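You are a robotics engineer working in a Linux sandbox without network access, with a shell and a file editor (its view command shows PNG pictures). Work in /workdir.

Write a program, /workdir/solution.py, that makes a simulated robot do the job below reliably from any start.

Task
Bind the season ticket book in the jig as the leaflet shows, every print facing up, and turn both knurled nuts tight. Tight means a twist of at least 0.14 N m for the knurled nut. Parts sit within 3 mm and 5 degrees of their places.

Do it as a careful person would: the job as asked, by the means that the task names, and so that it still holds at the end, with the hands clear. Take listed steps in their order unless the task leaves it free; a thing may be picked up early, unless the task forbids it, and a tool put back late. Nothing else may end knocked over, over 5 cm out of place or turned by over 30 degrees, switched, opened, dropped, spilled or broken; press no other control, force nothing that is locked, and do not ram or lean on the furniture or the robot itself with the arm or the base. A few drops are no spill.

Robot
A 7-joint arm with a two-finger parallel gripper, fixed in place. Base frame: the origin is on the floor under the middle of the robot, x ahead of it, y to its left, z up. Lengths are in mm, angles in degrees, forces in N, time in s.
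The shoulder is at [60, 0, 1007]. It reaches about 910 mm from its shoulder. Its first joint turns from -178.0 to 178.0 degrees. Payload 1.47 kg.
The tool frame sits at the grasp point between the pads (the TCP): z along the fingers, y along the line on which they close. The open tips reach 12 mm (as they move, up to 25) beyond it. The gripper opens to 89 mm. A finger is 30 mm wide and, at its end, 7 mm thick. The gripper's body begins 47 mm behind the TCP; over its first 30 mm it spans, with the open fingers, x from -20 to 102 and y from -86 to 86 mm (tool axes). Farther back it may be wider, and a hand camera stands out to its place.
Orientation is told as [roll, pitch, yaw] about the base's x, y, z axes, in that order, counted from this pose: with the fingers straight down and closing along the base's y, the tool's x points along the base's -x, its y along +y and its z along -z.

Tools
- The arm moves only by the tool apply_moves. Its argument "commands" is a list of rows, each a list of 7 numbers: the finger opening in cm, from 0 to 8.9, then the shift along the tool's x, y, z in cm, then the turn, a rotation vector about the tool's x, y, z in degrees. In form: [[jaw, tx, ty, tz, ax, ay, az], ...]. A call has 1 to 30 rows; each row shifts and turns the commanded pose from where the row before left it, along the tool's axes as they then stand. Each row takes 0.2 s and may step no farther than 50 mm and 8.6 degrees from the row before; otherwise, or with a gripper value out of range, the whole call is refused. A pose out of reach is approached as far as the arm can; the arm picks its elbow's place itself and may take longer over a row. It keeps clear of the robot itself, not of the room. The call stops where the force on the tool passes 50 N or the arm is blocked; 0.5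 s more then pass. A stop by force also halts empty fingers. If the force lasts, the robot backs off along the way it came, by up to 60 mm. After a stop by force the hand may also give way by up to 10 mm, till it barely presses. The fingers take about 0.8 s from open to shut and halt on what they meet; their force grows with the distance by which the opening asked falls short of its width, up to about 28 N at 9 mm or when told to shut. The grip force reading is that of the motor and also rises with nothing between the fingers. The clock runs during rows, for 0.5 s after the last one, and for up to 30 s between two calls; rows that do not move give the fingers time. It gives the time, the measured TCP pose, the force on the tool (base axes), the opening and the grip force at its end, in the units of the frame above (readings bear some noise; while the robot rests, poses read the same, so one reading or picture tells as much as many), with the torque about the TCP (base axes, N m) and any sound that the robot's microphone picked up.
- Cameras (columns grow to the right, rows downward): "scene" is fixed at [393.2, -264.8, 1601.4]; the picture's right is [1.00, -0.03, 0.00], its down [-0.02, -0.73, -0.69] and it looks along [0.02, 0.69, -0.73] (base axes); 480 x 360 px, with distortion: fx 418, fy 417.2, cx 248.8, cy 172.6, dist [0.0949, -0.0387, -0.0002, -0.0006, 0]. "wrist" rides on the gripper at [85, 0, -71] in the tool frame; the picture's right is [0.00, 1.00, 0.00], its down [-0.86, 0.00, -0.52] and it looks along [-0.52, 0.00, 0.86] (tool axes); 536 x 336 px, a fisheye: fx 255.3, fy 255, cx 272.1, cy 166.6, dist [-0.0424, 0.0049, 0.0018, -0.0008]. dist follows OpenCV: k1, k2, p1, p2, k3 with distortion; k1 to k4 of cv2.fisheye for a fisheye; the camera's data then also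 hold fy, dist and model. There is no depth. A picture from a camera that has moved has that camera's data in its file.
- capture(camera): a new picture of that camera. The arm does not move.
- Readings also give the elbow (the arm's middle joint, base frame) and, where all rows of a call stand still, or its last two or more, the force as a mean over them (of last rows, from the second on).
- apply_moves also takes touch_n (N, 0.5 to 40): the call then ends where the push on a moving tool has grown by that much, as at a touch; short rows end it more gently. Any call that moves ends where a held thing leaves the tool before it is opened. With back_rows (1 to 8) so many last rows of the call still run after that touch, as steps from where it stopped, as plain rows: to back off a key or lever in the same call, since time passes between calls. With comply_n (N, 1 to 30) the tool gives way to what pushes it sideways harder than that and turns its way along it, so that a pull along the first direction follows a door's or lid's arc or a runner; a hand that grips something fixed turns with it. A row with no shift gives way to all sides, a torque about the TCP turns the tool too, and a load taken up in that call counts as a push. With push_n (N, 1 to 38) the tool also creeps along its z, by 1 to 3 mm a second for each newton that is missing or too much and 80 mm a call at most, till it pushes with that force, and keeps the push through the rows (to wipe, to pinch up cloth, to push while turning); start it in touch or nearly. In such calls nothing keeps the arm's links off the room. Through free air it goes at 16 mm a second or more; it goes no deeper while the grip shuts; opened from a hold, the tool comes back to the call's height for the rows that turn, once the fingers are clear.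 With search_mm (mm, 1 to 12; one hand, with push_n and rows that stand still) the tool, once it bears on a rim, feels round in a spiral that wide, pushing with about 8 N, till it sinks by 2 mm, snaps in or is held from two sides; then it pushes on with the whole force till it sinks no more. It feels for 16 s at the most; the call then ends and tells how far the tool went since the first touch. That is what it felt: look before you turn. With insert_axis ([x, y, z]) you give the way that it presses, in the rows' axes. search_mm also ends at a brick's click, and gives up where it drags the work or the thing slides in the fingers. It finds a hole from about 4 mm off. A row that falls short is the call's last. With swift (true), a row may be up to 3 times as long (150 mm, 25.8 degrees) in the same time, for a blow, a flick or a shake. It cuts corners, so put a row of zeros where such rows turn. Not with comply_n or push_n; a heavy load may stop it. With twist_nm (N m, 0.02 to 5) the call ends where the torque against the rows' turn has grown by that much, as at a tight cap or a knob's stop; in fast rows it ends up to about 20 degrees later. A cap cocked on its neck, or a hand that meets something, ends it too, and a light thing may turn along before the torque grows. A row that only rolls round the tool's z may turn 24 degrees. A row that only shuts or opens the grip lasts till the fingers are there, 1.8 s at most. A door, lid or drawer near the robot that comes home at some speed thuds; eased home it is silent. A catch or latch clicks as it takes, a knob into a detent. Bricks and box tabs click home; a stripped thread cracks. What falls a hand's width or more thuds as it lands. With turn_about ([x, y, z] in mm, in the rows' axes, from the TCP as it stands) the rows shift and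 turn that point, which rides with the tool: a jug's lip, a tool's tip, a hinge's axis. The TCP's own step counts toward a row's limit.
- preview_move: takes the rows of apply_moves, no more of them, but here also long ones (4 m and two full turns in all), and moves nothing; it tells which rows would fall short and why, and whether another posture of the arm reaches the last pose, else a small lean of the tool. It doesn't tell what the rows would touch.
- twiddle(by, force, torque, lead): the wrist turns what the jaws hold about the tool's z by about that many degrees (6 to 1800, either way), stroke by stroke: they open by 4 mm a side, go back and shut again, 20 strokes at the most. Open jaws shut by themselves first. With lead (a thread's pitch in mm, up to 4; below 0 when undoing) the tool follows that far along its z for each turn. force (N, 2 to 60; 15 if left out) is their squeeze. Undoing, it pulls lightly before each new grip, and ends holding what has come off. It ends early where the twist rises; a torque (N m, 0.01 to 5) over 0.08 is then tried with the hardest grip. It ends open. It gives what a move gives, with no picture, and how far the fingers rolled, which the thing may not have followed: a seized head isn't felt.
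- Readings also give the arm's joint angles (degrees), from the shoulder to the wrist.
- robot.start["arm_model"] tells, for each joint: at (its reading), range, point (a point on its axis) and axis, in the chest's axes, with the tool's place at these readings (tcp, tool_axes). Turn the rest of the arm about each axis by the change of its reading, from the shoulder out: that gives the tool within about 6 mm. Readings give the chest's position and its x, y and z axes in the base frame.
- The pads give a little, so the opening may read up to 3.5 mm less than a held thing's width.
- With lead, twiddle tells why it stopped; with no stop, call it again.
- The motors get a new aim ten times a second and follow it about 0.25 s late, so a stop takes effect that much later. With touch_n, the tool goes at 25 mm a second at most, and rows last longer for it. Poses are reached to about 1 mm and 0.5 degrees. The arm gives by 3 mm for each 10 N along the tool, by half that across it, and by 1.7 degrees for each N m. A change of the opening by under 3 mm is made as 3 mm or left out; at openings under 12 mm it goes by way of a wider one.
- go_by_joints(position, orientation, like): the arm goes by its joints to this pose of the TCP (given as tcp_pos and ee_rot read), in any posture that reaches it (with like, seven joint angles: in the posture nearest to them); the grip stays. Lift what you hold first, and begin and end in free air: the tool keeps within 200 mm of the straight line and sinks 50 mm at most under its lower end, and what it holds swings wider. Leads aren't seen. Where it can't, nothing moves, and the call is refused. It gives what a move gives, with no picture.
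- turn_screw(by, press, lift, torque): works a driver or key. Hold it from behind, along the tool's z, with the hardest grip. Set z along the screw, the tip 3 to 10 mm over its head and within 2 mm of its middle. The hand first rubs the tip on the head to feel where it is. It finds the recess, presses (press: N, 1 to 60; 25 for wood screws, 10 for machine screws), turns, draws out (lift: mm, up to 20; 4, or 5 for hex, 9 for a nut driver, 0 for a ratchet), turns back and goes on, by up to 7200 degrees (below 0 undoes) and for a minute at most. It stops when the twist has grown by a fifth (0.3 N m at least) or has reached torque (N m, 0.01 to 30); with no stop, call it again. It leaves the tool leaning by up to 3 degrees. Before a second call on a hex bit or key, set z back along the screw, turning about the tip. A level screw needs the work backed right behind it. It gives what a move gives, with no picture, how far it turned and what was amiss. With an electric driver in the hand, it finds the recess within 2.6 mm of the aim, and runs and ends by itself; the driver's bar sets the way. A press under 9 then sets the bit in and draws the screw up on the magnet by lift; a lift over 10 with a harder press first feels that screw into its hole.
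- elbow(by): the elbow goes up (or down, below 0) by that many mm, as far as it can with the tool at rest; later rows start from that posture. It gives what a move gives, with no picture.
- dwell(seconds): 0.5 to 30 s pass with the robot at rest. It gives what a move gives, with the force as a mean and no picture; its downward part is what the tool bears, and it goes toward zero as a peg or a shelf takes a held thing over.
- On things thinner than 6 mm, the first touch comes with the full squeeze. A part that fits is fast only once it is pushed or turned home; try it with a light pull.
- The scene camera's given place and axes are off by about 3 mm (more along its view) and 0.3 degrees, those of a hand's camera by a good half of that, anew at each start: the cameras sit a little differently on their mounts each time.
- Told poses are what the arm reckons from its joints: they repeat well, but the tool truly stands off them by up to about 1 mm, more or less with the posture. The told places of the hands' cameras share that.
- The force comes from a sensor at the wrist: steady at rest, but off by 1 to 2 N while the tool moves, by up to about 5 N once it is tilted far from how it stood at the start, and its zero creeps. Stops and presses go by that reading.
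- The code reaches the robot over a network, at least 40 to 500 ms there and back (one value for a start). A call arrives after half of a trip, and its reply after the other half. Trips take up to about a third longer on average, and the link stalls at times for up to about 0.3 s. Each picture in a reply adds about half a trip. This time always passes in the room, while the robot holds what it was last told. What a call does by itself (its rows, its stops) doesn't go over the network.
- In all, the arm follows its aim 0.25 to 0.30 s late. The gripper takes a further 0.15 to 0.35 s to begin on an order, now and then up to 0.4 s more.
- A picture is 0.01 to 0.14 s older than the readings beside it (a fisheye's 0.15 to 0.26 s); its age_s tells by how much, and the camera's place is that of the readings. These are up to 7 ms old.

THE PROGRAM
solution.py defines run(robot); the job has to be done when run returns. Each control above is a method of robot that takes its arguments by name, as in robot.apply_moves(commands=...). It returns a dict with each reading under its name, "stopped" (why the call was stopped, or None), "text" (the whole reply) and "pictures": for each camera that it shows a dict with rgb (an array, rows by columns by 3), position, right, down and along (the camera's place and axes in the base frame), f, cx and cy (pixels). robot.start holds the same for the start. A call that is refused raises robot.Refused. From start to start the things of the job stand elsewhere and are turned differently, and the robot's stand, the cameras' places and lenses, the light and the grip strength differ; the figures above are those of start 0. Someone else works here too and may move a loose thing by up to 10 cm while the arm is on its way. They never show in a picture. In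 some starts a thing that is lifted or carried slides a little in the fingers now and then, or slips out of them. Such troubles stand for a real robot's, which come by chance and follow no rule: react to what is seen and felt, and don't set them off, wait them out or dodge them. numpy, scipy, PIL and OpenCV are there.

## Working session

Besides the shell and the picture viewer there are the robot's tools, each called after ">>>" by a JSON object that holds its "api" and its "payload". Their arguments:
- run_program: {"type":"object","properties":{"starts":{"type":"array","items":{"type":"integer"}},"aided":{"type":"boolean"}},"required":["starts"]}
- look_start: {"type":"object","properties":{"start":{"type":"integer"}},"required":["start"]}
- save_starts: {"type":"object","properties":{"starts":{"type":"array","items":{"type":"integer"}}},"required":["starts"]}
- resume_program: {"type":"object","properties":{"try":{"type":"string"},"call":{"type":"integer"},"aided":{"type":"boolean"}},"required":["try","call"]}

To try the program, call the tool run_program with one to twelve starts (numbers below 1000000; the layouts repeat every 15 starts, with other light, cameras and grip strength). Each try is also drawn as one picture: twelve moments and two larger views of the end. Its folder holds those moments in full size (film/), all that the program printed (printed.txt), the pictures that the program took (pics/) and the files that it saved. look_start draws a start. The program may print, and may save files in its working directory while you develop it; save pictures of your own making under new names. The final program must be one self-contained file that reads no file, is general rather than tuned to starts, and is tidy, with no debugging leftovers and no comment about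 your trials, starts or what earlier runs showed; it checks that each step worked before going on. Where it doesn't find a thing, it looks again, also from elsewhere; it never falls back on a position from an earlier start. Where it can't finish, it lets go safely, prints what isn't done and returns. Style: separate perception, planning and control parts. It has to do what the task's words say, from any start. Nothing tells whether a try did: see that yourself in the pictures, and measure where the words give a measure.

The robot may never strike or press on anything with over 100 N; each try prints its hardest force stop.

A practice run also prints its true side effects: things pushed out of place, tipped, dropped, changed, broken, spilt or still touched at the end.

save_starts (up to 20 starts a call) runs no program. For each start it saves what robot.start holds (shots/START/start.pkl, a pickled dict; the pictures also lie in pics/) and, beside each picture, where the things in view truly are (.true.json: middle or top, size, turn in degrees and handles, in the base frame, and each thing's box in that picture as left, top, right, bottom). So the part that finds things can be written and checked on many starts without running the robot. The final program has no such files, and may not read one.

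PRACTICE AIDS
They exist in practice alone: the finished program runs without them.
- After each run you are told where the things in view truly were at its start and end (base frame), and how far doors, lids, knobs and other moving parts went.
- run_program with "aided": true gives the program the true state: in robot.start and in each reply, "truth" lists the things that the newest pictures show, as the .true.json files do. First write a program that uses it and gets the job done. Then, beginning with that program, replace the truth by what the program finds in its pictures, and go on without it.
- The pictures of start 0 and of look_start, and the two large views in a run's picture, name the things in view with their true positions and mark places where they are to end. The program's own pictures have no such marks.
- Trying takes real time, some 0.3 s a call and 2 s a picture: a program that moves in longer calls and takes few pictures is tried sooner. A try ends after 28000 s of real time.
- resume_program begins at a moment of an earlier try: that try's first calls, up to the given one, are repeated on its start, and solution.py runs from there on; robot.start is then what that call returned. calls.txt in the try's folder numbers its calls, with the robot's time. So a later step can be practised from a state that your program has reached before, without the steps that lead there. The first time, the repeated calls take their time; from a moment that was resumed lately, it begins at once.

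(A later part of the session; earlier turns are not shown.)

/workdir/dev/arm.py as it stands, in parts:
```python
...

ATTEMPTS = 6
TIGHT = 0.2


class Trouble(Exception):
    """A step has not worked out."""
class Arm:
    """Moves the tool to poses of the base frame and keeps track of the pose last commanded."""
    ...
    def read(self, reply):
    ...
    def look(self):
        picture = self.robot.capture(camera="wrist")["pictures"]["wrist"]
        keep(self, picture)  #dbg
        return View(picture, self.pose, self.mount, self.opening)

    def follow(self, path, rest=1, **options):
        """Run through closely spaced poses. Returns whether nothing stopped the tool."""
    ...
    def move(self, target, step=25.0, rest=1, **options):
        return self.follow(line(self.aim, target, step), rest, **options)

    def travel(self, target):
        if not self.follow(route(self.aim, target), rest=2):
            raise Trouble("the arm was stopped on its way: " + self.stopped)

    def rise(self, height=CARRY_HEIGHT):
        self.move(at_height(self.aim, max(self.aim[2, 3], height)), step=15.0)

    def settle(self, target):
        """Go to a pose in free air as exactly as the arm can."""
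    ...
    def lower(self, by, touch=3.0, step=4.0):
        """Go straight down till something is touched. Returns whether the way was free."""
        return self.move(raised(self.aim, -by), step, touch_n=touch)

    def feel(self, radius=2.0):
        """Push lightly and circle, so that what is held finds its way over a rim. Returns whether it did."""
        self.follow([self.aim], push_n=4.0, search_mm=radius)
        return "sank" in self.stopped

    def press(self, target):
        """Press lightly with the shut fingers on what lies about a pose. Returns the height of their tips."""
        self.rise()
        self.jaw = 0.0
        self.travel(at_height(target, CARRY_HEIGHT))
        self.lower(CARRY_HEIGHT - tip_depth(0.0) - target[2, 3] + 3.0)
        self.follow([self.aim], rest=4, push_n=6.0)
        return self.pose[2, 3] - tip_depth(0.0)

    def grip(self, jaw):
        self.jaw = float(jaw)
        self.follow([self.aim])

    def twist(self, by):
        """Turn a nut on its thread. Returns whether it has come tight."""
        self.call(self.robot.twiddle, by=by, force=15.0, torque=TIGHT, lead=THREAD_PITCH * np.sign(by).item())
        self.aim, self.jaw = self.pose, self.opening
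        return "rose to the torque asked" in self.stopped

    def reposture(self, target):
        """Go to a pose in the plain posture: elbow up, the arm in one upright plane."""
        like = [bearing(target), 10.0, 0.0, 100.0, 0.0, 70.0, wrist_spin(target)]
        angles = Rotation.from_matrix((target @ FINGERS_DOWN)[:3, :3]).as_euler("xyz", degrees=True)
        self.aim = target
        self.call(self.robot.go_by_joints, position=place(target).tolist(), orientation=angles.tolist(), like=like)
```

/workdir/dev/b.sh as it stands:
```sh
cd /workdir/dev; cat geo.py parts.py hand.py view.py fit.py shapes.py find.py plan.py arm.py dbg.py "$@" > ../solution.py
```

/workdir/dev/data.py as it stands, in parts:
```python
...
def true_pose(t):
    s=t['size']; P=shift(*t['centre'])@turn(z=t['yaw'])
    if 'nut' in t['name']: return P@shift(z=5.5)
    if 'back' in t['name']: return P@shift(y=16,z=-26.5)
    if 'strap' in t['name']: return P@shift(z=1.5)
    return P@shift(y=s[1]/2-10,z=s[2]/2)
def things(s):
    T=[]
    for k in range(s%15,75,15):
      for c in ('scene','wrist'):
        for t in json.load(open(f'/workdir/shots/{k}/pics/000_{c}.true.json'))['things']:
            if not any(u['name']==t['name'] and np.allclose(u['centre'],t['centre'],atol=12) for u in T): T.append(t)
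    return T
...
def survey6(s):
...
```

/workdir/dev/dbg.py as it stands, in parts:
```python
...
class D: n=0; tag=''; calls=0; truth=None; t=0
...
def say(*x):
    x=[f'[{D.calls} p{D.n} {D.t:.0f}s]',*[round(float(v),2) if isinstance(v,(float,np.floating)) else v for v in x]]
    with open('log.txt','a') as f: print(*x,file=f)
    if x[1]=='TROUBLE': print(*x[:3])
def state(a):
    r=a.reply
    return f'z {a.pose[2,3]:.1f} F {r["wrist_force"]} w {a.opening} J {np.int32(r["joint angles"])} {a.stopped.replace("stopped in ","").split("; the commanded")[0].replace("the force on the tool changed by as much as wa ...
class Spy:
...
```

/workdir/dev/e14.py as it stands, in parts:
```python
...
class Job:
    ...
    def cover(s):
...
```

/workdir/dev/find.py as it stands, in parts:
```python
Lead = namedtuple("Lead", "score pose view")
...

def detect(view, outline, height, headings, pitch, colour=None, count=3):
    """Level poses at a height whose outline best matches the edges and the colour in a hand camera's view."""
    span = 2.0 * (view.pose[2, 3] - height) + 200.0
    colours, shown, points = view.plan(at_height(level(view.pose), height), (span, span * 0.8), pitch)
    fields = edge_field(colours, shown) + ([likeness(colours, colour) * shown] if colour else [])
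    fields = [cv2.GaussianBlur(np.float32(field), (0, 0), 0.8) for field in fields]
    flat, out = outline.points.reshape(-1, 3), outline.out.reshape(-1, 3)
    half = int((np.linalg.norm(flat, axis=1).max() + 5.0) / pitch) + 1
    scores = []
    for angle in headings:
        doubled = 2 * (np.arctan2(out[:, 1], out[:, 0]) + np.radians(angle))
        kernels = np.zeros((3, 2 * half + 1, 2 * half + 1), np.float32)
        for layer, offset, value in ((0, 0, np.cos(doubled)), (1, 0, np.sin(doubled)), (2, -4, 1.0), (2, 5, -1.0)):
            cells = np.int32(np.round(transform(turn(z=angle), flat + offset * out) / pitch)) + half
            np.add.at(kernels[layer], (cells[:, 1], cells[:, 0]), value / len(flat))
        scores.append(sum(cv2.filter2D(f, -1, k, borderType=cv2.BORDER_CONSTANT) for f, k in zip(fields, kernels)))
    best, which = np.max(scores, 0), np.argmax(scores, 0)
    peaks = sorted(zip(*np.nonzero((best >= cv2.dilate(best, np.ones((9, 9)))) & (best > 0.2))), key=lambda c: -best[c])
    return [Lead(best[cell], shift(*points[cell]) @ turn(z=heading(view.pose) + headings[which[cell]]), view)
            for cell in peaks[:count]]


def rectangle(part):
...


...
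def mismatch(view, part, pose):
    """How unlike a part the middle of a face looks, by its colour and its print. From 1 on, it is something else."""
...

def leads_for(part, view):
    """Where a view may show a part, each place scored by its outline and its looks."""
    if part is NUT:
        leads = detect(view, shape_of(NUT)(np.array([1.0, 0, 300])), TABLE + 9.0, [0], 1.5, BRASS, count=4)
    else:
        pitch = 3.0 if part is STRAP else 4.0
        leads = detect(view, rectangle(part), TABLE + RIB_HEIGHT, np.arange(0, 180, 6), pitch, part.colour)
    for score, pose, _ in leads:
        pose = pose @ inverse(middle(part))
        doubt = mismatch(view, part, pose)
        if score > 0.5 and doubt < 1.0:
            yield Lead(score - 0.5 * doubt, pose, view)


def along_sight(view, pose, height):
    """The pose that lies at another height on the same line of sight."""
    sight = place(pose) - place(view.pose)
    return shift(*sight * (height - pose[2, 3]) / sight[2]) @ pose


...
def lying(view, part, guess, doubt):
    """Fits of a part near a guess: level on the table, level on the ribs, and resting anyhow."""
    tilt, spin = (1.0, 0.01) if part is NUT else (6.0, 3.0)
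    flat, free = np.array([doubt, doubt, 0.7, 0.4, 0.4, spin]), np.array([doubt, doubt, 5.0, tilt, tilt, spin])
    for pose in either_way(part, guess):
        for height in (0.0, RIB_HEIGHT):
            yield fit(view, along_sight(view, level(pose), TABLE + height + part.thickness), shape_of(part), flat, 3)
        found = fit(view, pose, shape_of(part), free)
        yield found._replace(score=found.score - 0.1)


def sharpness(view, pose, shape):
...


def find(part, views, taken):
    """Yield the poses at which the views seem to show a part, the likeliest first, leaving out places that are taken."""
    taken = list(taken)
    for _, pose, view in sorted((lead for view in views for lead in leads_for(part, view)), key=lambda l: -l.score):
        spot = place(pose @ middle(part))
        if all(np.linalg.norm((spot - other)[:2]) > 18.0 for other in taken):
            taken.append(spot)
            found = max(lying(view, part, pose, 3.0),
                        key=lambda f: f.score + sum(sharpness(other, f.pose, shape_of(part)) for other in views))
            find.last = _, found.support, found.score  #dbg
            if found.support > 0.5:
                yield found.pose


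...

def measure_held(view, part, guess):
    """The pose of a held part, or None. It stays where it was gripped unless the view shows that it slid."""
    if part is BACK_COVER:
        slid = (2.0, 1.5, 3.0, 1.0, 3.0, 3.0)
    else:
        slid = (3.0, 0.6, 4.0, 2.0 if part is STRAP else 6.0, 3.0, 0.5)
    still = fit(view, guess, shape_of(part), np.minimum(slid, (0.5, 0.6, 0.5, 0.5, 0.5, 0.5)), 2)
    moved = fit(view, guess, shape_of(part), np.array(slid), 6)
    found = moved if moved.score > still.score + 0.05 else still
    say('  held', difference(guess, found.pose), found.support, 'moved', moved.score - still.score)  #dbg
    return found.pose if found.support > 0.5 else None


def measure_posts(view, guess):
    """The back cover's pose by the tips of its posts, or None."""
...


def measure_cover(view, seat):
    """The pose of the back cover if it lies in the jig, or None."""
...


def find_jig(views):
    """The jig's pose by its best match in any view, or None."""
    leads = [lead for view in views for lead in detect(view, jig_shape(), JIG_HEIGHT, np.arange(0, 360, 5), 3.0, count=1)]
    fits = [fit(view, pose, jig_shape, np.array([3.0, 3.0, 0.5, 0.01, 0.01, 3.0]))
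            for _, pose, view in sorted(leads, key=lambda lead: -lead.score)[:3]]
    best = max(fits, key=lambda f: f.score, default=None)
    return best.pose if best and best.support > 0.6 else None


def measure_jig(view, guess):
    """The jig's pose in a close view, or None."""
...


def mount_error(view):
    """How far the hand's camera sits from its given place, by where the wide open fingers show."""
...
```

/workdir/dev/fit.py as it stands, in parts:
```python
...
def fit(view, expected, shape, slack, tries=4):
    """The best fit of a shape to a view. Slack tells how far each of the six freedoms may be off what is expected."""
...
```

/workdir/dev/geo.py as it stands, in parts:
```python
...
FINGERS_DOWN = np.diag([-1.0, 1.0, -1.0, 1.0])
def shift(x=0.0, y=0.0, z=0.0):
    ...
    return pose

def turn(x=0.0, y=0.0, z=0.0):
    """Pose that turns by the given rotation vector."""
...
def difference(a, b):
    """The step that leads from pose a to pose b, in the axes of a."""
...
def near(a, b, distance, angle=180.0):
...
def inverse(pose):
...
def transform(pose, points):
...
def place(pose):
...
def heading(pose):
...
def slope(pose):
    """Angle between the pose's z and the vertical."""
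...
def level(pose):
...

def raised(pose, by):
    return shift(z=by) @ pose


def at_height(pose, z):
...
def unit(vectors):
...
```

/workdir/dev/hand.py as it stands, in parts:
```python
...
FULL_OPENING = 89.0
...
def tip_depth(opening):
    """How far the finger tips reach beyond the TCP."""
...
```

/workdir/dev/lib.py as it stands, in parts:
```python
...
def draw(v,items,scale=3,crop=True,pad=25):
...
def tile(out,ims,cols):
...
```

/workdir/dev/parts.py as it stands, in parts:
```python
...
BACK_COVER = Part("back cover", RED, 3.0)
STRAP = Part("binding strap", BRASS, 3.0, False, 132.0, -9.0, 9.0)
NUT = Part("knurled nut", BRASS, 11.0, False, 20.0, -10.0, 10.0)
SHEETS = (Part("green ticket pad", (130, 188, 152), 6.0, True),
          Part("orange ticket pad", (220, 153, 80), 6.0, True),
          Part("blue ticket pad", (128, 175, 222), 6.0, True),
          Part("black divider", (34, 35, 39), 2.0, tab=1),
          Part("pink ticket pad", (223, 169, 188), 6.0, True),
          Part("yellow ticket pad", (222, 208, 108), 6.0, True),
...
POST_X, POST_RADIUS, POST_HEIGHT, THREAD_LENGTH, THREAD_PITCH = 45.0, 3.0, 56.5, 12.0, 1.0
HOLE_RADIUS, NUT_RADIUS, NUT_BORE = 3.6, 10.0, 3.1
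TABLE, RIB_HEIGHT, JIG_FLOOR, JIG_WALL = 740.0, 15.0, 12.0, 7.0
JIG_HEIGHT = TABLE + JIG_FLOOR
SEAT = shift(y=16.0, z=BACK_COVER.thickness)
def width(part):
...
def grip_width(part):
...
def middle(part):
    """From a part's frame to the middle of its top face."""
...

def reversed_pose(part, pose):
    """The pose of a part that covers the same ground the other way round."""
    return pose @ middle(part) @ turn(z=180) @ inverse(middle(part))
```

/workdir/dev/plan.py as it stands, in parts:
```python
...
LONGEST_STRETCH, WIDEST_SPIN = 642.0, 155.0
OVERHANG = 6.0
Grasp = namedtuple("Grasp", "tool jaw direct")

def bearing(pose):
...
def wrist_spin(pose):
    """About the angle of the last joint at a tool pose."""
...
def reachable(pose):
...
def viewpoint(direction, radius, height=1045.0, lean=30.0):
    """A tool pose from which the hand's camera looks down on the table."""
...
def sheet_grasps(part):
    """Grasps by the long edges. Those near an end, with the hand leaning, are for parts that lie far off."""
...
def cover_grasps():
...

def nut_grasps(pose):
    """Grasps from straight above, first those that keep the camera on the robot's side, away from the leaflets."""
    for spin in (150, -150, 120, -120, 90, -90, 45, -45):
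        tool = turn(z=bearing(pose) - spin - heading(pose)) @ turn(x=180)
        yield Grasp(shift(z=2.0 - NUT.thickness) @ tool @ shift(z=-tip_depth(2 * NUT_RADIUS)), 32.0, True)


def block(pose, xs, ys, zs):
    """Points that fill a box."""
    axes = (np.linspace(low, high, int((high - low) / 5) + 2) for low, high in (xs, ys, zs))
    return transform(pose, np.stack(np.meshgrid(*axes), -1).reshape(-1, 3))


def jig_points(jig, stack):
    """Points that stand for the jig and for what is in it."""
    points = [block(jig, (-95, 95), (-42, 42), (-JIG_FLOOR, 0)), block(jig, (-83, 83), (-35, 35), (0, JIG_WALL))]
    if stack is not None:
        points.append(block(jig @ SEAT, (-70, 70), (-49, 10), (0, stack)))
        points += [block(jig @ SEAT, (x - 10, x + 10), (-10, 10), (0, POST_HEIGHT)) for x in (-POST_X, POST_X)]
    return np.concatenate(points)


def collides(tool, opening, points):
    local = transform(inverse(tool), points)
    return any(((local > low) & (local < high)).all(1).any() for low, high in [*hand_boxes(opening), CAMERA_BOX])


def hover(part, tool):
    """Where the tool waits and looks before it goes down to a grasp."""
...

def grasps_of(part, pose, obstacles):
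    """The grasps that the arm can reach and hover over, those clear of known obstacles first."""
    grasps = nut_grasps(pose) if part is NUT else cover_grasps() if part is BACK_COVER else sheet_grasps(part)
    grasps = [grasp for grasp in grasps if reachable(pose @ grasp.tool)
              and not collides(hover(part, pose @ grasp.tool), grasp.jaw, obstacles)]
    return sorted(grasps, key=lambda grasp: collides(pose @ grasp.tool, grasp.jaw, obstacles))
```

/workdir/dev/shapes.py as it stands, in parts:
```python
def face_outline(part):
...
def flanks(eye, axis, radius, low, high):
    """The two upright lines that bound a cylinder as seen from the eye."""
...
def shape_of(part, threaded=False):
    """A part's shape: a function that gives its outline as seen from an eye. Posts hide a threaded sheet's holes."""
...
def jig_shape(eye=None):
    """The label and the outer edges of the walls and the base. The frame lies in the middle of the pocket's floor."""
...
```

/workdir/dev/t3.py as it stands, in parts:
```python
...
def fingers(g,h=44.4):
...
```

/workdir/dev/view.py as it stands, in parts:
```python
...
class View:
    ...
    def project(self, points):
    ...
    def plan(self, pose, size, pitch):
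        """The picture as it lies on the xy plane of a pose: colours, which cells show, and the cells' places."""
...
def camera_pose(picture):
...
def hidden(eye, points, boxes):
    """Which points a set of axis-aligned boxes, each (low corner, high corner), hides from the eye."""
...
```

```bash
cd /workdir/dev; python3 - <<'EOF'
def sub(f,a,b,n=1):
    s=open(f).read(); assert s.count(a)>=1,(f,a); open(f,'w').write(s.replace(a,b,n))
def between(f,a,b,new):
    s=open(f).read(); i=s.index(a); j=s.index(b,i) if b else len(s); open(f,'w').write(s[:i]+new+s[j:])
sub('parts.py','False, 132.0, -9.0, 9.0)','False, 131.4, -8.7, 8.7)')
sub('parts.py','''def reversed_pose(''','''def underside(part, pose):
    """Height of the middle of a part's lower face."""
    return (pose @ middle(part) @ shift(z=-part.thickness))[2, 3]


def on_ribs(part, pose):
    return slope(pose) < 3.0 and abs(underside(part, pose) - TABLE - RIB_HEIGHT) < 3.0


def book_box(stack):
    """The low and the high corner, in the jig's frame, of a book with a stack of this height on its back cover."""
    return np.array([-70.0, -26.0, 0.0]), np.array([70.0, 26.0, SEAT[2, 3] + stack])


def reversed_pose(''')
sub('geo.py','''def raised(pose, by):''','''def moved_to(pose, point):
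    return shift(*point - place(pose)) @ pose


def raised(pose, by):''')
between('find.py','def detect(','    fields = edge_field','''def ground(view, height):
    """The level plane at a height below a hand camera, and the size of what the camera sees of it."""
    span = 2.0 * (view.pose[2, 3] - height) + 200.0
    return at_height(level(view.pose), height), (span, span * 0.8)


def slopes(jig, stack):
    """Planes, and their sizes, on which a part may rest that has fallen on the jig: the book's top and its flanks."""
    corner = book_box(stack)[1] + 3.0
    yield jig @ shift(z=corner[2]), (260.0, 200.0)
    for direction in (0, 90, 180, 270):
        for tilt in (18, 36, 54):
            rim = shift(x=corner[direction // 90 % 2], z=min(corner[2], 30.0) if tilt > 45 else corner[2])
            yield jig @ turn(z=direction) @ rim @ turn(y=tilt), (260.0, 260.0)


def detect(view, outline, plane, headings, pitch, colour=None, count=3):
    """Poses on a plane at which an outline best matches the edges and the colour in a view."""
    colours, shown, points = view.plan(*plane, pitch)
''')
sub('find.py','''    return [Lead(best[cell], shift(*points[cell]) @ turn(z=heading(view.pose) + headings[which[cell]]), view)
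''','''    return [Lead(best[cell], moved_to(plane[0], points[cell]) @ turn(z=headings[which[cell]]), view)
''')
between('find.py','def leads_for(','def along_sight','''def leads_for(part, view, planes):
    """Where a view may show a part, on the table or on further planes, each place scored by outline and looks."""
    if part is NUT:
        outline, headings, pitch = shape_of(NUT)(np.array([1.0, 0, 300])), [0], 1.5
        planes = [ground(view, TABLE + 9.0)] + [(raised(pose, 6.0), size) for pose, size in planes[:1]]
    else:
        outline, headings, pitch = rectangle(part), np.arange(0, 180, 6), 3.0 if part is STRAP else 4.0
        planes = [ground(view, TABLE + RIB_HEIGHT), *planes]
    for plane in planes:
        if transform(inverse(plane[0]), unit(place(view.pose) - place(plane[0])) + place(plane[0]))[2] < 0.5:
            continue
        for score, pose, _ in detect(view, outline, plane, headings, pitch, part.colour, 4):
            pose = pose @ inverse(middle(part))
            if score > 0.5 and above_table(part, pose, 12.0) and (doubt := mismatch(view, part, pose)) < 1.0:
                yield Lead(score - 0.5 * doubt, pose, view)


def above_table(part, pose, margin):
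    return transform(pose @ middle(part), rectangle(part).points)[..., 2].min() > TABLE + part.thickness - margin


def behind_book(view, pose, jig, stack):
    """Whether the book, with the nuts that may be on it, stands between a camera and the middle of a low thing."""
    low, high = book_box(stack)
    eye, spot = (transform(inverse(jig), place(p)) for p in (view.pose, pose))
    return spot[2] < high[2] - 10.0 and hidden(eye, spot, [(low, high + [0, 0, NUT.thickness])])


''')
sub('find.py','''        found = fit(view, pose, shape_of(part), free)
        yield found._replace(score=found.score - 0.1)
''','''        found = fit(view, pose, shape_of(part), free)
        if above_table(part, found.pose, 4.0):
            yield found._replace(score=found.score - 0.12)
''')
between('find.py','def find(part','def measure_held','''def find(part, views, taken, jig, stack, fallen):
    """Yield the poses at which the views seem to show a part, the likeliest first, leaving out places that are taken.
    A part that may have fallen is also looked for on and against the book."""
    taken, planes = list(taken), list(slopes(jig, stack)) if fallen else []
    leads = [lead for view in views for lead in leads_for(part, view, planes)
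             if not behind_book(view, lead.pose @ middle(part), jig, stack)]
    for _, pose, view in sorted(leads, key=lambda lead: -lead.score):
        spot = place(pose @ middle(part))
        if all(np.linalg.norm((spot - other)[:2]) > 18.0 for other in taken):
            taken.append(spot)
            found = max(lying(view, part, pose, 3.0),
                        key=lambda f: f.score + sum(sharpness(other, f.pose, shape_of(part)) for other in views))
            find.last = _, found.support, found.score  #dbg
            if found.support > 0.5:
                yield found.pose


def measure(view, part, guess):
    """The pose of a part that lies near a guess in a close view, or None."""
    found = max(lying(view, part, guess, 4.0), key=lambda f: f.score)
    say('  measure', difference(guess, found.pose), found.support, found.score, 'mis', mismatch(view, part, found.pose))  #dbg
    return found.pose if found.support > 0.5 and found.score > 1.1 and mismatch(view, part, found.pose) < 1.0 else None


''')
sub('find.py','''    leads = [lead for view in views for lead in detect(view, jig_shape(), JIG_HEIGHT, np.arange(0, 360, 5), 3.0, count=1)]
''','''    leads = [lead for view in views
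             for lead in detect(view, jig_shape(), ground(view, JIG_HEIGHT), np.arange(0, 360, 5), 3.0, count=1)]
''')
between('plan.py','def nut_grasps','def block','''def nut_grasps(pose, jig):
    """Grasps from straight above, first those that keep the camera on the robot's side, away from the leaflets.
    Those with the edges of the pads are for a nut that lies close to the jig."""
    hands = [turn(z=heading(jig) + angle) @ turn(x=180) for angle in range(0, 360, 30)]
    hands.sort(key=lambda hand: -abs(wrist_spin(moved_to(hand, place(pose)))))
    for offset in (0.0, 8.0, -8.0):
        for hand in hands:
            tool = turn(z=-heading(pose)) @ hand @ shift(x=offset, z=NUT.thickness - 2.0 - tip_depth(2 * NUT_RADIUS))
            yield Grasp(tool, 2 * NUT_RADIUS + 12.0, offset == 0)


def touches(part, pose, jig):
    """Ways to set the shut fingers on a sheet's face, in order to draw it along."""
    for x, y in ((0, 0), (0, -0.3), (0, 0.3), (-0.25, 0), (0.25, 0)):
        spot = place(pose @ middle(part) @ shift(x=x * part.length, y=y * width(part)))
        for angle in (0, 180, 270):
            tool = moved_to(jig @ turn(z=angle) @ FINGERS_DOWN, spot) @ shift(z=-tip_depth(0.0))
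            yield Grasp(inverse(pose) @ tool, 0.0, False)


def way_clear(jig, spot):
    """The shift that draws a thing at this spot away from the jig, forward unless it lies behind it."""
    x, y, _ = transform(inverse(jig), spot)
    return jig[:3, 1] * (25.0 if y > 30 and abs(x) < 110 else -55.0)


''')
between('plan.py','def jig_points','def collides','''def jig_points(jig, stack):
    """Points that stand for the jig and for the book in it, if there is one yet."""
    points = [block(jig, (-95, 95), (-42, 42), (-JIG_FLOOR, 0)), block(jig, (-83, 83), (-35, 35), (0, JIG_WALL))]
    if stack is not None:
        points.append(block(jig, *zip(*book_box(stack))))
        points += [block(jig @ SEAT, (x - 10, x + 10), (-10, 10), (0, POST_HEIGHT)) for x in (-POST_X, POST_X)]
    return np.concatenate(points)


''')
between('plan.py','def grasps_of',None,'''def grasps_of(part, pose, jig, stack):
    """The grasps that the arm can reach and hover over, in the order in which to try them. For a sheet that has come
    off its ribs, and leans or is hemmed in, they include a touch with the shut fingers."""
    obstacles = jig_points(jig, stack)

    def sort_out(grasps):
        grasps = [grasp for grasp in grasps if reachable(pose @ grasp.tool)
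                  and not collides(hover(part, pose @ grasp.tool), grasp.jaw, obstacles)]
        clashes = [collides(pose @ grasp.tool, grasp.jaw, obstacles) for grasp in grasps]
        return ([grasp for grasp, clash in zip(grasps, clashes) if clash == kind] for kind in (False, True))

    if part not in SHEETS:
        clear, hemmed = sort_out(nut_grasps(pose, jig) if part is NUT else cover_grasps())
        return clear + hemmed
    clear, hemmed = sort_out(sheet_grasps(part) if slope(pose) < STEEPEST_GRASP else [])
    if on_ribs(part, pose) and clear:
        return clear
    free_touches, hemmed_touches = sort_out(touches(part, pose, jig))
    return clear[:1] + (free_touches + hemmed_touches)[:1] + clear[1:2] + hemmed[:1]
''')
sub('plan.py','OVERHANG = 6.0\n','OVERHANG, STEEPEST_GRASP = 6.0, 16.0\n')
sub('arm.py','ATTEMPTS = 6','ATTEMPTS = 8')
sub('arm.py','''        """Push lightly and circle, so that what is held finds its way over a rim. Returns whether it did."""
        self.follow([self.aim], push_n=4.0, search_mm=radius)
        return "sank" in self.stopped
''','''        """Push lightly and circle, so that what is under the tool finds its way over a rim."""
        self.follow([self.aim], push_n=4.0, search_mm=radius)
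''')
EOF
cat > job.py <<'EOF'


class Job:
    """Binds the book, step by step."""

    def __init__(self, robot):
        self.arm = Arm(robot)
        scene = camera_pose(robot.start["pictures"]["scene"])
        self.ahead = bearing(scene @ shift(z=(TABLE - scene[2, 3]) / scene[2, 2]))
        self.views, self.emptied, self.surveys = [], [], 0
        self.free_ribs, self.free_table = [], []
        self.jig = self.posts = self.stack = self.top = None
        self.part = self.held = None
        self.again, self.misses = False, 0

    # Looking

    def survey(self):
        """Look over the table from above, each time from somewhat different places."""
        D.tag = 'survey'  #dbg
        aside, inward = ((0, 0), (10, 40), (-10, 20))[self.surveys % 3]
        self.surveys += 1
        self.arm.jaw = FULL_OPENING
        self.views, self.emptied = [], []
        for direction, radius in ((-32, 560), (0, 560), (32, 560), (32, 440), (0, 440), (-32, 440)):
            self.arm.travel(viewpoint(self.ahead + aside + direction, radius - inward))
            self.views.append(self.arm.look())

    def look_at_jig(self, jig):
        D.tag = 'jig'  #dbg
        self.arm.travel(jig @ shift(x=20, z=100) @ FINGERS_DOWN)
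        return self.arm.look()

    def locate(self, part):
        """Find a part and measure it from close above. Returns its pose and the grasp to take it by."""
        for search in range(3):
            if search or not self.views:
                self.survey()
            guesses = find(part, self.views, self.emptied, self.jig, self.stack or 0.0, self.again or search > 0)
            for guess in islice(guesses, 3):
                say(part.name, 'lead', place(guess @ middle(part)), heading(guess), slope(guess), np.array(find.last))  #dbg
                found = self.close_in(part, guess)
                if found:
                    return found
        raise Trouble(f"the {part.name} was not found within reach")

    def close_in(self, part, guess):
        """Hover over a part until two views agree on its pose. Returns that pose and a grasp, or None."""
        D.tag = part.name.split()[0]  #dbg
        for _ in range(3):
            grasps = grasps_of(part, guess, self.jig, self.stack)
            if not grasps:
                return None
            grasp = grasps[self.misses % len(grasps)]
            self.arm.jaw = grasp.jaw or FULL_OPENING
            self.arm.travel(hover(part, guess @ grasp.tool))
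            pose = measure(self.arm.look(), part, guess)
            if pose is None:
                return None
            if near(guess, pose, 8.0, 8.0):
                return pose, grasp
            guess = pose
        return None

    def look_at_held(self):
        """Measure where the held part is in the hand. Returns the view."""
        view = self.arm.look()
        pose = measure_held(view, self.part, self.arm.pose @ self.held)
        if pose is None or not self.holding():
            raise Trouble(f"the {self.part.name} is not in the hand as it should be")
        self.held = inverse(self.arm.pose) @ pose
        return view

    # Taking and putting down

    def holding(self):
        return self.part is not None and abs(self.arm.opening - grip_width(self.part)) < 3.5

    def tool_for(self, pose):
        """The tool pose that puts the held part at a pose."""
        return pose @ inverse(self.held)

    def take(self, part, pose, grasp):
        """Grip a part and lift it. A take counts as a miss until the part has come up."""
        arm, target = self.arm, pose @ grasp.tool
        self.misses += 1
        arm.settle(target @ shift(z=-36.0 if part is BACK_COVER else -16.0))
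        if not arm.move(target, step=4.0, touch_n=3.0):
            short = difference(arm.pose, target)[2]
            say('  short', short, state(arm))  #dbg
            growth = tip_depth(grip_width(part)) - tip_depth(grasp.jaw)
            if short + growth > OVERHANG + max(0.5 * min(part.thickness, 6.0), 1.5):
                raise Trouble(f"something is in the way of the fingers at the {part.name}")
            arm.move(arm.pose @ shift(z=-growth - 0.2))
        arm.grip(0.0)
        self.part, self.held = part, inverse(arm.pose) @ pose
        say('  grip', state(arm))  #dbg
        if not (self.holding() and arm.move(raised(arm.aim, 25.0), step=10.0) and self.holding()):
            raise Trouble(f"the {part.name} did not come up with the hand")
        self.misses = 0
        self.emptied.append(place(pose @ middle(part)))
        if grasp.direct and part in SHEETS and on_ribs(part, pose):
            self.free_ribs.append(at_height(level(pose @ middle(part)), TABLE + RIB_HEIGHT))
        if grasp.direct and part is NUT and underside(part, pose) < TABLE + 3.0:
            self.free_table.append(at_height(level(pose), TABLE))

    def draw_clear(self, part, pose, touch):
        """Set the shut fingers on a sheet and draw it away from the jig."""
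        arm, target = self.arm, pose @ touch.tool
        arm.press(target @ shift(z=tip_depth(0.0) + 5.0), 4.0)
        say('  drag from', difference(target, arm.pose)[:3], state(arm))  #dbg
        arm.move(shift(*way_clear(self.jig, place(target))) @ arm.aim, step=2.0, push_n=4.0)
        say('  drag to', difference(target, arm.pose)[:3], state(arm))  #dbg
        self.views, self.misses = [], 0

    def fetch(self, part):
        """Get a part into the hand. One that can't be gripped properly where it lies is first brought elsewhere."""
        for _ in range(4):
            pose, grasp = self.locate(part)
            if grasp.jaw:
                break
            self.draw_clear(part, pose, grasp)
        else:
            raise Trouble(f"the {part.name} does not come clear")
        self.take(part, pose, grasp)
        if not grasp.direct:
            if part is not NUT:
                self.look_at_held()
            found = self.close_in(part, self.put_aside())
            if not (found and found[1].direct):
                raise Trouble(f"the {part.name} is not where it was put")
            self.take(part, *found)

    def put_aside(self):
        """Lay the held part on a place that has become free, or in front of the jig. Returns its pose there."""
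        arm, part = self.arm, self.part
        places = self.free_table if part is NUT else self.free_ribs
        spot = places[0] if places else at_height(self.jig @ shift(y=-110.0), TABLE)
        poses = [spot @ turn(z=angle) @ shift(z=part.thickness) @ inverse(middle(part))
                 for angle in range(0, 360, 45 if part is NUT else 180)]
        pose = min(poses, key=lambda p: (not reachable(self.tool_for(p)),
                                         abs(wrist_spin(self.tool_for(p)) - wrist_spin(arm.pose))))
        arm.travel(self.tool_for(raised(pose, 20.0)))
        arm.lower(22.0)
        say('  put aside', difference(pose, self.arm.pose @ self.held), state(self.arm))  #dbg
        self.release()
        return pose

    def release(self):
        self.arm.grip(grip_width(self.part) + 12.0)
        self.part = None

    def recover(self):
        """Get the hand empty and clear after a step that went wrong."""
        self.arm.rise()
        if self.holding():
            self.put_aside()
            self.arm.rise()
        self.part, self.views = None, []

    # The jig and the back cover

    def find_jig(self):
        """Get the first views, correct the camera's mount by them, and measure the jig."""
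        self.arm.reposture(viewpoint(self.ahead - 32, 450, 1060, 0))
        self.survey()
        self.arm.mount = shift(*-np.median([mount_error(view) for view in self.views], 0)) @ self.arm.mount
        for view in self.views:
            view.pose = view.tool @ self.arm.mount
        guess = find_jig(self.views)
        self.jig = None if guess is None else measure_jig(self.look_at_jig(guess), guess)
        if self.jig is None:
            raise Trouble("the jig was not found")

    def seat_cover(self):
        arm, seat = self.arm, self.jig @ SEAT
        self.stack = None
        self.fetch(BACK_COVER)
        arm.travel(self.tool_for(raised(seat, 16.0)))
        self.look_at_held()
        arm.settle(self.tool_for(raised(seat, 11.0)))
        arm.lower(13.0, step=1.5)
        say('  cover at', difference(seat, arm.pose @ self.held), state(arm))  #dbg
        if (arm.pose @ self.held)[2, 3] > seat[2, 3] + 3.0:
            arm.feel()
            say('  felt', difference(seat, arm.pose @ self.held), state(arm))  #dbg
        self.release()
        self.posts = measure_cover(self.look_at_jig(self.jig), seat)
        if self.posts is None:
            raise Trouble("the back cover does not lie in the jig")
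        self.top = self.bed(seat[2, 3] + 0.7, 2.0)
        self.stack = 0.0

    def bed(self, expected, tolerance):
        """Press the book down between its posts, and rub it down if it is too high. Returns the height of its top."""
        for rubs in range(4):
            top = self.arm.press(at_height(self.posts, expected) @ FINGERS_DOWN, 6.0)
            say('  bed', top - expected, state(self.arm))  #dbg
            if top < expected + 0.55 * tolerance or rubs == 3:
                break
            self.arm.feel(2.0 + rubs)
        if abs(top - expected) > tolerance:
            raise Trouble(f"the top of the book is {top - expected:+.0f} mm from where it should be")
        return top

    # The sheets

    def thread(self):
        """Bring the held sheet down over the posts, as far as the finger tips let it go."""
        arm, part = self.arm, self.part
        over = shift(z=POST_HEIGHT + part.thickness + 4.0)
        arm.travel(self.tool_for(self.posts @ shift(y=-35.0) @ over))
        posts = measure_posts(self.look_at_held(), self.posts)
        if posts is not None:
            self.posts = posts
        arm.settle(self.tool_for(self.posts @ over))
        floor = self.posts[2, 3] + self.stack

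        def room():
            return min(arm.pose[2, 3] - tip_depth(arm.opening), underside(part, arm.pose @ self.held)) - floor

        for _ in range(3):
            before = room()
            arm.lower(before + 2.0)
            say('  lower: room', room(), 'below tips', self.posts[2, 3] + POST_HEIGHT - (arm.pose @ self.held)[2, 3] + part.thickness, state(arm))  #dbg
            if room() > 2.5 and self.holding():
                arm.feel()
                say('  feel: room', room(), difference(self.posts, arm.pose @ self.held)[:2], state(arm))  #dbg
            if room() <= 2.5 or not self.holding():
                return True
            if room() > before - 1.5:
                break
        return False

    def add_sheet(self, part):
        self.fetch(part)
        if not any(self.thread() for _ in range(3)):
            raise Trouble(f"the {part.name} does not go over the posts")
        self.release()
        self.top = self.bed(self.top + part.thickness, 1.4)
        self.stack += part.thickness

    # The nuts

    def at_post(self, x, tips):
        """The tool pose on a post's axis with the finger tips at a height over the strap."""
        return self.posts @ shift(x=x, z=self.stack + tips + tip_depth(2 * NUT_RADIUS)) @ FINGERS_DOWN

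    def has_nut(self, x):
        """Close the fingers round a post to tell whether there is a nut on it."""
        arm = self.arm
        arm.jaw = 2 * NUT_RADIUS + 12.0
        arm.travel(self.at_post(x, 25.0))
        arm.move(self.at_post(x, NUT_CLEARANCE), step=4.0, touch_n=3.0)
        arm.grip(2 * NUT_RADIUS - 8.0)
        found = abs(arm.opening - 2 * NUT_RADIUS) < 3.5
        arm.grip(2 * NUT_RADIUS + 12.0)
        return found

    def start_nut(self, x):
        """Lower a nut till the post's tip is in its bore, and give it its first turn. Once in, it is never lifted."""
        arm = self.arm
        self.fetch(NUT)
        on_tip = self.at_post(x, POST_HEIGHT - self.stack + 2.0)
        for offset in ((0, 0), (2, 0), (-1, 2), (-1, -2)):
            arm.travel(raised(on_tip, 8.0))
            arm.settle(raised(on_tip @ shift(*offset), 6.0))
            arm.lower(12.0, touch=2.0, step=1.5)
            first = depth = on_tip[2, 3] - arm.pose[2, 3]
            say('  touch', difference(on_tip, arm.pose), state(arm))  #dbg
            if depth < NUT_ENTRY and self.holding():
                arm.feel(3.0)
                depth = on_tip[2, 3] - arm.pose[2, 3]
                say('  felt', difference(on_tip, arm.pose), state(arm))  #dbg
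            if not self.holding():
                break
            if max(depth, depth - first) >= NUT_ENTRY:
                arm.move(at_height(on_tip, arm.aim[2, 3]))
                self.part = None
                arm.twist(360)
                say('  twist', difference(self.at_post(x, NUT_CLEARANCE), arm.pose), state(arm))  #dbg
                return
        raise Trouble("the nut does not go onto the post")

    def add_nut(self, x):
        arm = self.arm
        if not (self.again and self.has_nut(x)):
            self.start_nut(x)
        elif self.misses:
            self.bed(self.top, 2.0)
            self.has_nut(x)
        for _ in range(8):
            if arm.opening < 2 * NUT_RADIUS:
                raise Trouble("the nut has come off the post")
            arm.move(moved_to(level(arm.aim) @ turn(x=180), place(self.at_post(x, NUT_CLEARANCE))))
            tight = arm.twist(720)
            say('  twist', difference(self.at_post(x, NUT_CLEARANCE), arm.pose), arm.reply.get('fingers rolled'), arm.reply.get('strokes'), state(arm))  #dbg
            if tight:
                break
        else:
            raise Trouble("the nut does not come tight")
        seated = self.posts @ shift(x=x, z=self.stack + NUT.thickness) @ FINGERS_DOWN
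        height = arm.press(seated, 6.0) - self.top
        say('  nut top', height, state(arm))  #dbg
        if abs(height - NUT.thickness - 0.8) > 1.5:
            self.bed(self.top, 2.0)
            raise Trouble("the nut does not sit on the strap")

    # The whole job

    def steps(self):
        """What is to be done, in order: each step's name, its method and that method's arguments."""
        return [("find the jig", self.find_jig), ("lay the back cover into the jig", self.seat_cover),
                *((f"put on the {part.name}", self.add_sheet, part) for part in SHEETS),
                ("tighten the first nut", self.add_nut, -POST_X), ("tighten the second nut", self.add_nut, POST_X)]

    def attempt(self, step, *arguments):
        """Do a step, and begin it anew if it goes wrong. Returns what kept it from being done, or None."""
        self.again, self.misses = False, 0
        for _ in range(ATTEMPTS):
            try:
                if self.again:
                    self.recover()
                return step(*arguments)
            except Trouble as trouble:
                say('TROUBLE', trouble, state(self.arm))  #dbg
                self.again, reason = True, str(trouble)
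        return reason

    def leave(self):
        """Put down whatever is still held and lift the open hand clear."""
        try:
            self.recover()
            self.arm.jaw = FULL_OPENING
            self.arm.rise(1000.0)
        except Trouble as trouble:
            print(f"The hand could not be cleared: {trouble}.")


def run(robot):
    robot = Spy(robot)  #dbg
    job = Job(robot)
    steps = job.steps()
    for index, (_, step, *arguments) in enumerate(steps):
        reason = job.attempt(step, *arguments)
        if reason:
            print(f"Stopped, because {reason}. Not done: {', '.join(name for name, *_ in steps[index:])}.")
            break
    else:
        print("The book is bound and both nuts are tight.")
    job.leave()
    job.arm.look()  #dbg
EOF
python3 - <<'EOF'
def sub(f,a,b,n=1):
    s=open(f).read(); assert s.count(a)>=1,(f,a); open(f,'w').write(s.replace(a,b,n))
sub('job.py','''        elif self.misses:
            self.bed(self.top, 2.0)
            self.has_nut(x)
''','')
sub('arm.py','TIGHT = 0.2\n','TIGHT = 0.2\nNUT_ENTRY, NUT_CLEARANCE = 2.3, 4.0\n')
sub('arm.py','def press(self, target):','def press(self, target, force):')
sub('arm.py','rest=4, push_n=6.0)','rest=4, push_n=force)')
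EOF
grep -n "def press" -A9 arm.py; cat t18.py
```

```text
87:    def press(self, target, force):
88-        """Press lightly with the shut fingers on what lies about a pose. Returns the height of their tips."""
89-        self.rise()
90-        self.jaw = 0.0
91-        self.travel(at_height(target, CARRY_HEIGHT))
92-        self.lower(CARRY_HEIGHT - tip_depth(0.0) - target[2, 3] + 3.0)
93-        self.follow([self.aim], rest=4, push_n=force)
94-        return self.pose[2, 3] - tip_depth(0.0)
95-
96-    def grip(self, jaw):
exec(open('/workdir/dev/data.py').read())
import time,sys,itertools
rows={}
for s in S6[int(sys.argv[1])::2]:
    W,S=survey6(s); T=things(s); t0=time.time()
    for part in (BACK_COVER,*SHEETS,NUT):
        tt=[true_pose(t) for t in T if t['name']==part.name]; o=''
        for P in itertools.islice(find(part,W,[]),3 if part is NUT else 1):
            Q=min(tt,key=lambda q:np.linalg.norm(place(q)-place(P))); d=difference(Q,P)
            if part is NUT: d[3:]=0
            if part is STRAP: d[5]=wrap(2*d[5])/2
            e=np.linalg.norm(d[:3]); 
            o+=('%.0f,%.0f'%(e,np.linalg.norm(d[3:])) if e<12 else 'REV' if abs(d[5])>170 and e<45 else 'BAD')+'(%.0f %.0f)'%(find.last[0]*10,find.last[1]*10)
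        rows.setdefault(part.name[:5],[]).append(o or 'NONE')
    print(s,round(time.time()-t0),end='; ')
print()
for k,v in rows.items(): print(k,*v,sep='  ')
```

```bash
cd /workdir/dev; python3 - <<'EOF'
def sub(f,a,b,n=1):
    s=open(f).read(); assert s.count(a)>=1,(f,a); open(f,'w').write(s.replace(a,b,n))
sub('job.py','''        self.arm.rise()
        if self.holding():
            self.put_aside()
            self.arm.rise()
        self.part, self.views = None, []
''','''        if self.holding():
            self.put_aside()
        else:
            self.arm.grip(min(self.arm.opening + 12.0, FULL_OPENING))
        self.arm.rise()
        self.part, self.views = None, []
''')
sub('job.py','''            if arm.opening < 2 * NUT_RADIUS:
                raise Trouble("the nut has come off the post")
            arm.move(moved_to''','''            arm.move(moved_to''')
sub('job.py','''            tight = arm.twist(720)
''','''            tight = self.turn_nut(720)
''')
sub('job.py','''                arm.twist(360)
''','''                self.turn_nut(360)
''')
sub('job.py','''    def start_nut(self, x):''','''    def turn_nut(self, by):
        """Turn the nut that is between the fingers. Returns whether it has come tight."""
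        tight = self.arm.twist(by)
        if self.arm.opening < 2 * NUT_RADIUS:
            raise Trouble("the nut has come off the post")
        return tight

    def start_nut(self, x):''')
sub('arm.py','lead=THREAD_PITCH * np.sign(by).item())','lead=THREAD_PITCH)')
sub('t18.py','find(part,W,[])','find(part,W,[],J,0.0,s%2)')
sub('t18.py','t0=time.time()','t0=time.time(); J=find_jig(W)')
EOF
(python3 t18.py 0 > /tmp/a0 2>&1 &  python3 t18.py 1 > /tmp/a1 2>&1; wait); cat /tmp/a0 /tmp/a1 | cut -c1-230
```

```text
52 42; 72 38; 68 39; 46 43; 39 85; 62 48; 
back   2,0(10 9)  5,6(10 8)  1,1(8 8)  2,1(8 8)  2,1(7 7)  5,9(7 9)
green  3,1(11 9)  3,1(11 9)  1,0(11 9)  1,1(12 9)  0,1(12 9)  1,0(12 10)
orang  2,0(8 9)  3,0(8 10)  4,0(10 10)  2,0(7 9)  2,0(7 10)  2,0(6 10)
blue   3,1(12 9)  3,1(11 9)  2,0(12 10)  2,0(11 10)  2,1(11 9)  2,0(12 10)
black  2,1(7 10)  3,1(9 9)  1,0(7 8)  2,1(9 9)  2,1(9 9)  2,0(10 8)
pink   3,0(12 9)  3,0(9 9)  2,0(12 9)  2,0(12 10)  2,0(12 9)  2,0(11 9)
yello  2,1(9 9)  2,0(10 9)  1,0(10 9)  2,0(9 10)  2,1(5 9)  1,0(9 10)
purpl  2,0(12 9)  2,0(11 10)  1,0(12 9)  2,0(12 10)  2,0(12 10)  1,0(11 9)
white  1,0(13 10)  2,0(11 9)  3,0(13 10)  3,0(13 10)  1,0(13 10)  BAD(6 6)
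front  2,1(6 8)  3,1(7 8)  2,0(6 8)  1,0(5 8)  2,1(6 8)  2,0(8 9)
bindi  1,0(10 9)  3,0(10 9)  2,0(12 9)  2,0(10 9)  1,0(8 10)  2,0(10 10)
knurl  1,0(11 7)1,0(11 6)BAD(8 6)  3,0(12 10)4,0(10 9)BAD(8 5)  2,0(11 8)BAD(10 8)BAD(8 7)  2,0(12 10)BAD(12 8)BAD(8 5)  1,0(11 10)1,0(11 8)BAD(8 8)  0,0(12 10)2,0(11 9)BAD(8 9)
31 76; 13 74; 65 88; 29 88; 11 95; 18 48; 
back   2,1(8 9)  1,1(10 9)  2,1(8 9)  1,1(10 9)  1,2(8 7)  2,0(10 9)
green  2,0(10 9)  1,0(10 10)  3,0(11 9)  0,1(12 9)  2,0(9 9)  2,0(12 9)
orang  2,0(8 9)  2,0(7 9)  2,0(9 9)  1,0(8 10)  2,0(5 10)  1,0(8 10)
blue   2,1(12 9)  2,0(12 9)  2,0(12 9)  1,1(12 9)  1,1(9 10)  2,0(12 10)
black  2,0(6 9)  1,1(6 9)  3,0(9 9)  0,1(9 9)  2,1(6 9)  1,0(9 9)
pink   2,0(11 9)  1,0(11 9)  3,0(12 9)  1,1(12 9)  1,0(11 9)  2,0(12 9)
yello  2,0(7 10)  0,0(9 10)  2,0(10 9)  0,1(9 9)  BAD(7 10)  1,0(8 10)
purpl  3,0(11 9)  2,0(12 9)  3,0(12 10)  1,0(12 10)  1,0(12 10)  2,0(12 10)
white  2,0(12 10)  1,0(12 10)  2,1(13 10)  2,0(12 10)  2,0(12 10)  1,0(13 10)
front  2,0(6 8)  BAD(6 7)  3,0(7 9)  1,1(8 8)  1,0(6 9)  2,0(7 8)
bindi  3,0(10 9)  1,0(8 9)  3,1(10 9)  1,0(9 9)  2,0(8 9)  2,0(9 9)
knurl  2,0(12 8)2,0(10 9)BAD(8 5)  1,0(11 10)1,0(10 6)BAD(8 6)  3,0(12 10)3,0(11 9)BAD(8 8)  1,0(13 10)1,0(13 10)BAD(9 7)  2,0(12 9)3,0(11 9)BAD(7 6)  2,0(12 10)2,0(12 10)BAD(8 7)
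```

```bash
cd /workdir/dev; cat > t26.py <<'EOF'
exec(open('/workdir/dev/data.py').read())
import itertools
ims=[]
for s,part,fallen in ((62,SHEETS[7],0),(11,SHEETS[5],1),(13,SHEETS[8],1)):
    W,S=survey6(s); T=things(s); J=find_jig(W)
    Q=[true_pose(t) for t in T if t['name']==part.name][0]; print(s,'true',place(inverse(J)@Q@middle(part)),heading(inverse(J)@Q))
    for P in itertools.islice(find(part,W,[],J,0.0,fallen),2):
        print('   ',place(inverse(J)@P@middle(part)),heading(inverse(J)@P),slope(P),np.array(find.last))
        v=min(W,key=lambda w:np.linalg.norm(w.project(place(P)[None,None])[0,0]-w.centre)); ims.append(draw(v,[(P,face_outline(part))],2,pad=40))
tile('/workdir/v/a.png',ims,6)
EOF
python3 t26.py
```

```text
62 true [-385.58  -19.43   10.49] 1.7722213457682179
    [-78.84 217.03 -10.28] 89.86116285427481 0.049114972809439446 [0.6  0.56 1.09]
11 true [ 214.08 -116.67    7.86] -14.390148270984817
    [-363.48  -96.38    7.74] -0.5705879975646548 0.2558228578624139 [0.66 0.98 1.7 ]
    [ 212.79 -115.76    7.78] -14.656347241121285 0.041209871999909616 [0.29 0.96 1.72]
13 true [412.47 -51.29   4.82] -5.224157168125857
    [-254.07 -185.19  -10.13] 4.701483069239382 0.8278406460978553 [0.62 0.71 1.35]
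    [411.84 -50.85   4.76] -5.049166837738154 0.22909002546835394 [0.46 0.77 1.38]
```

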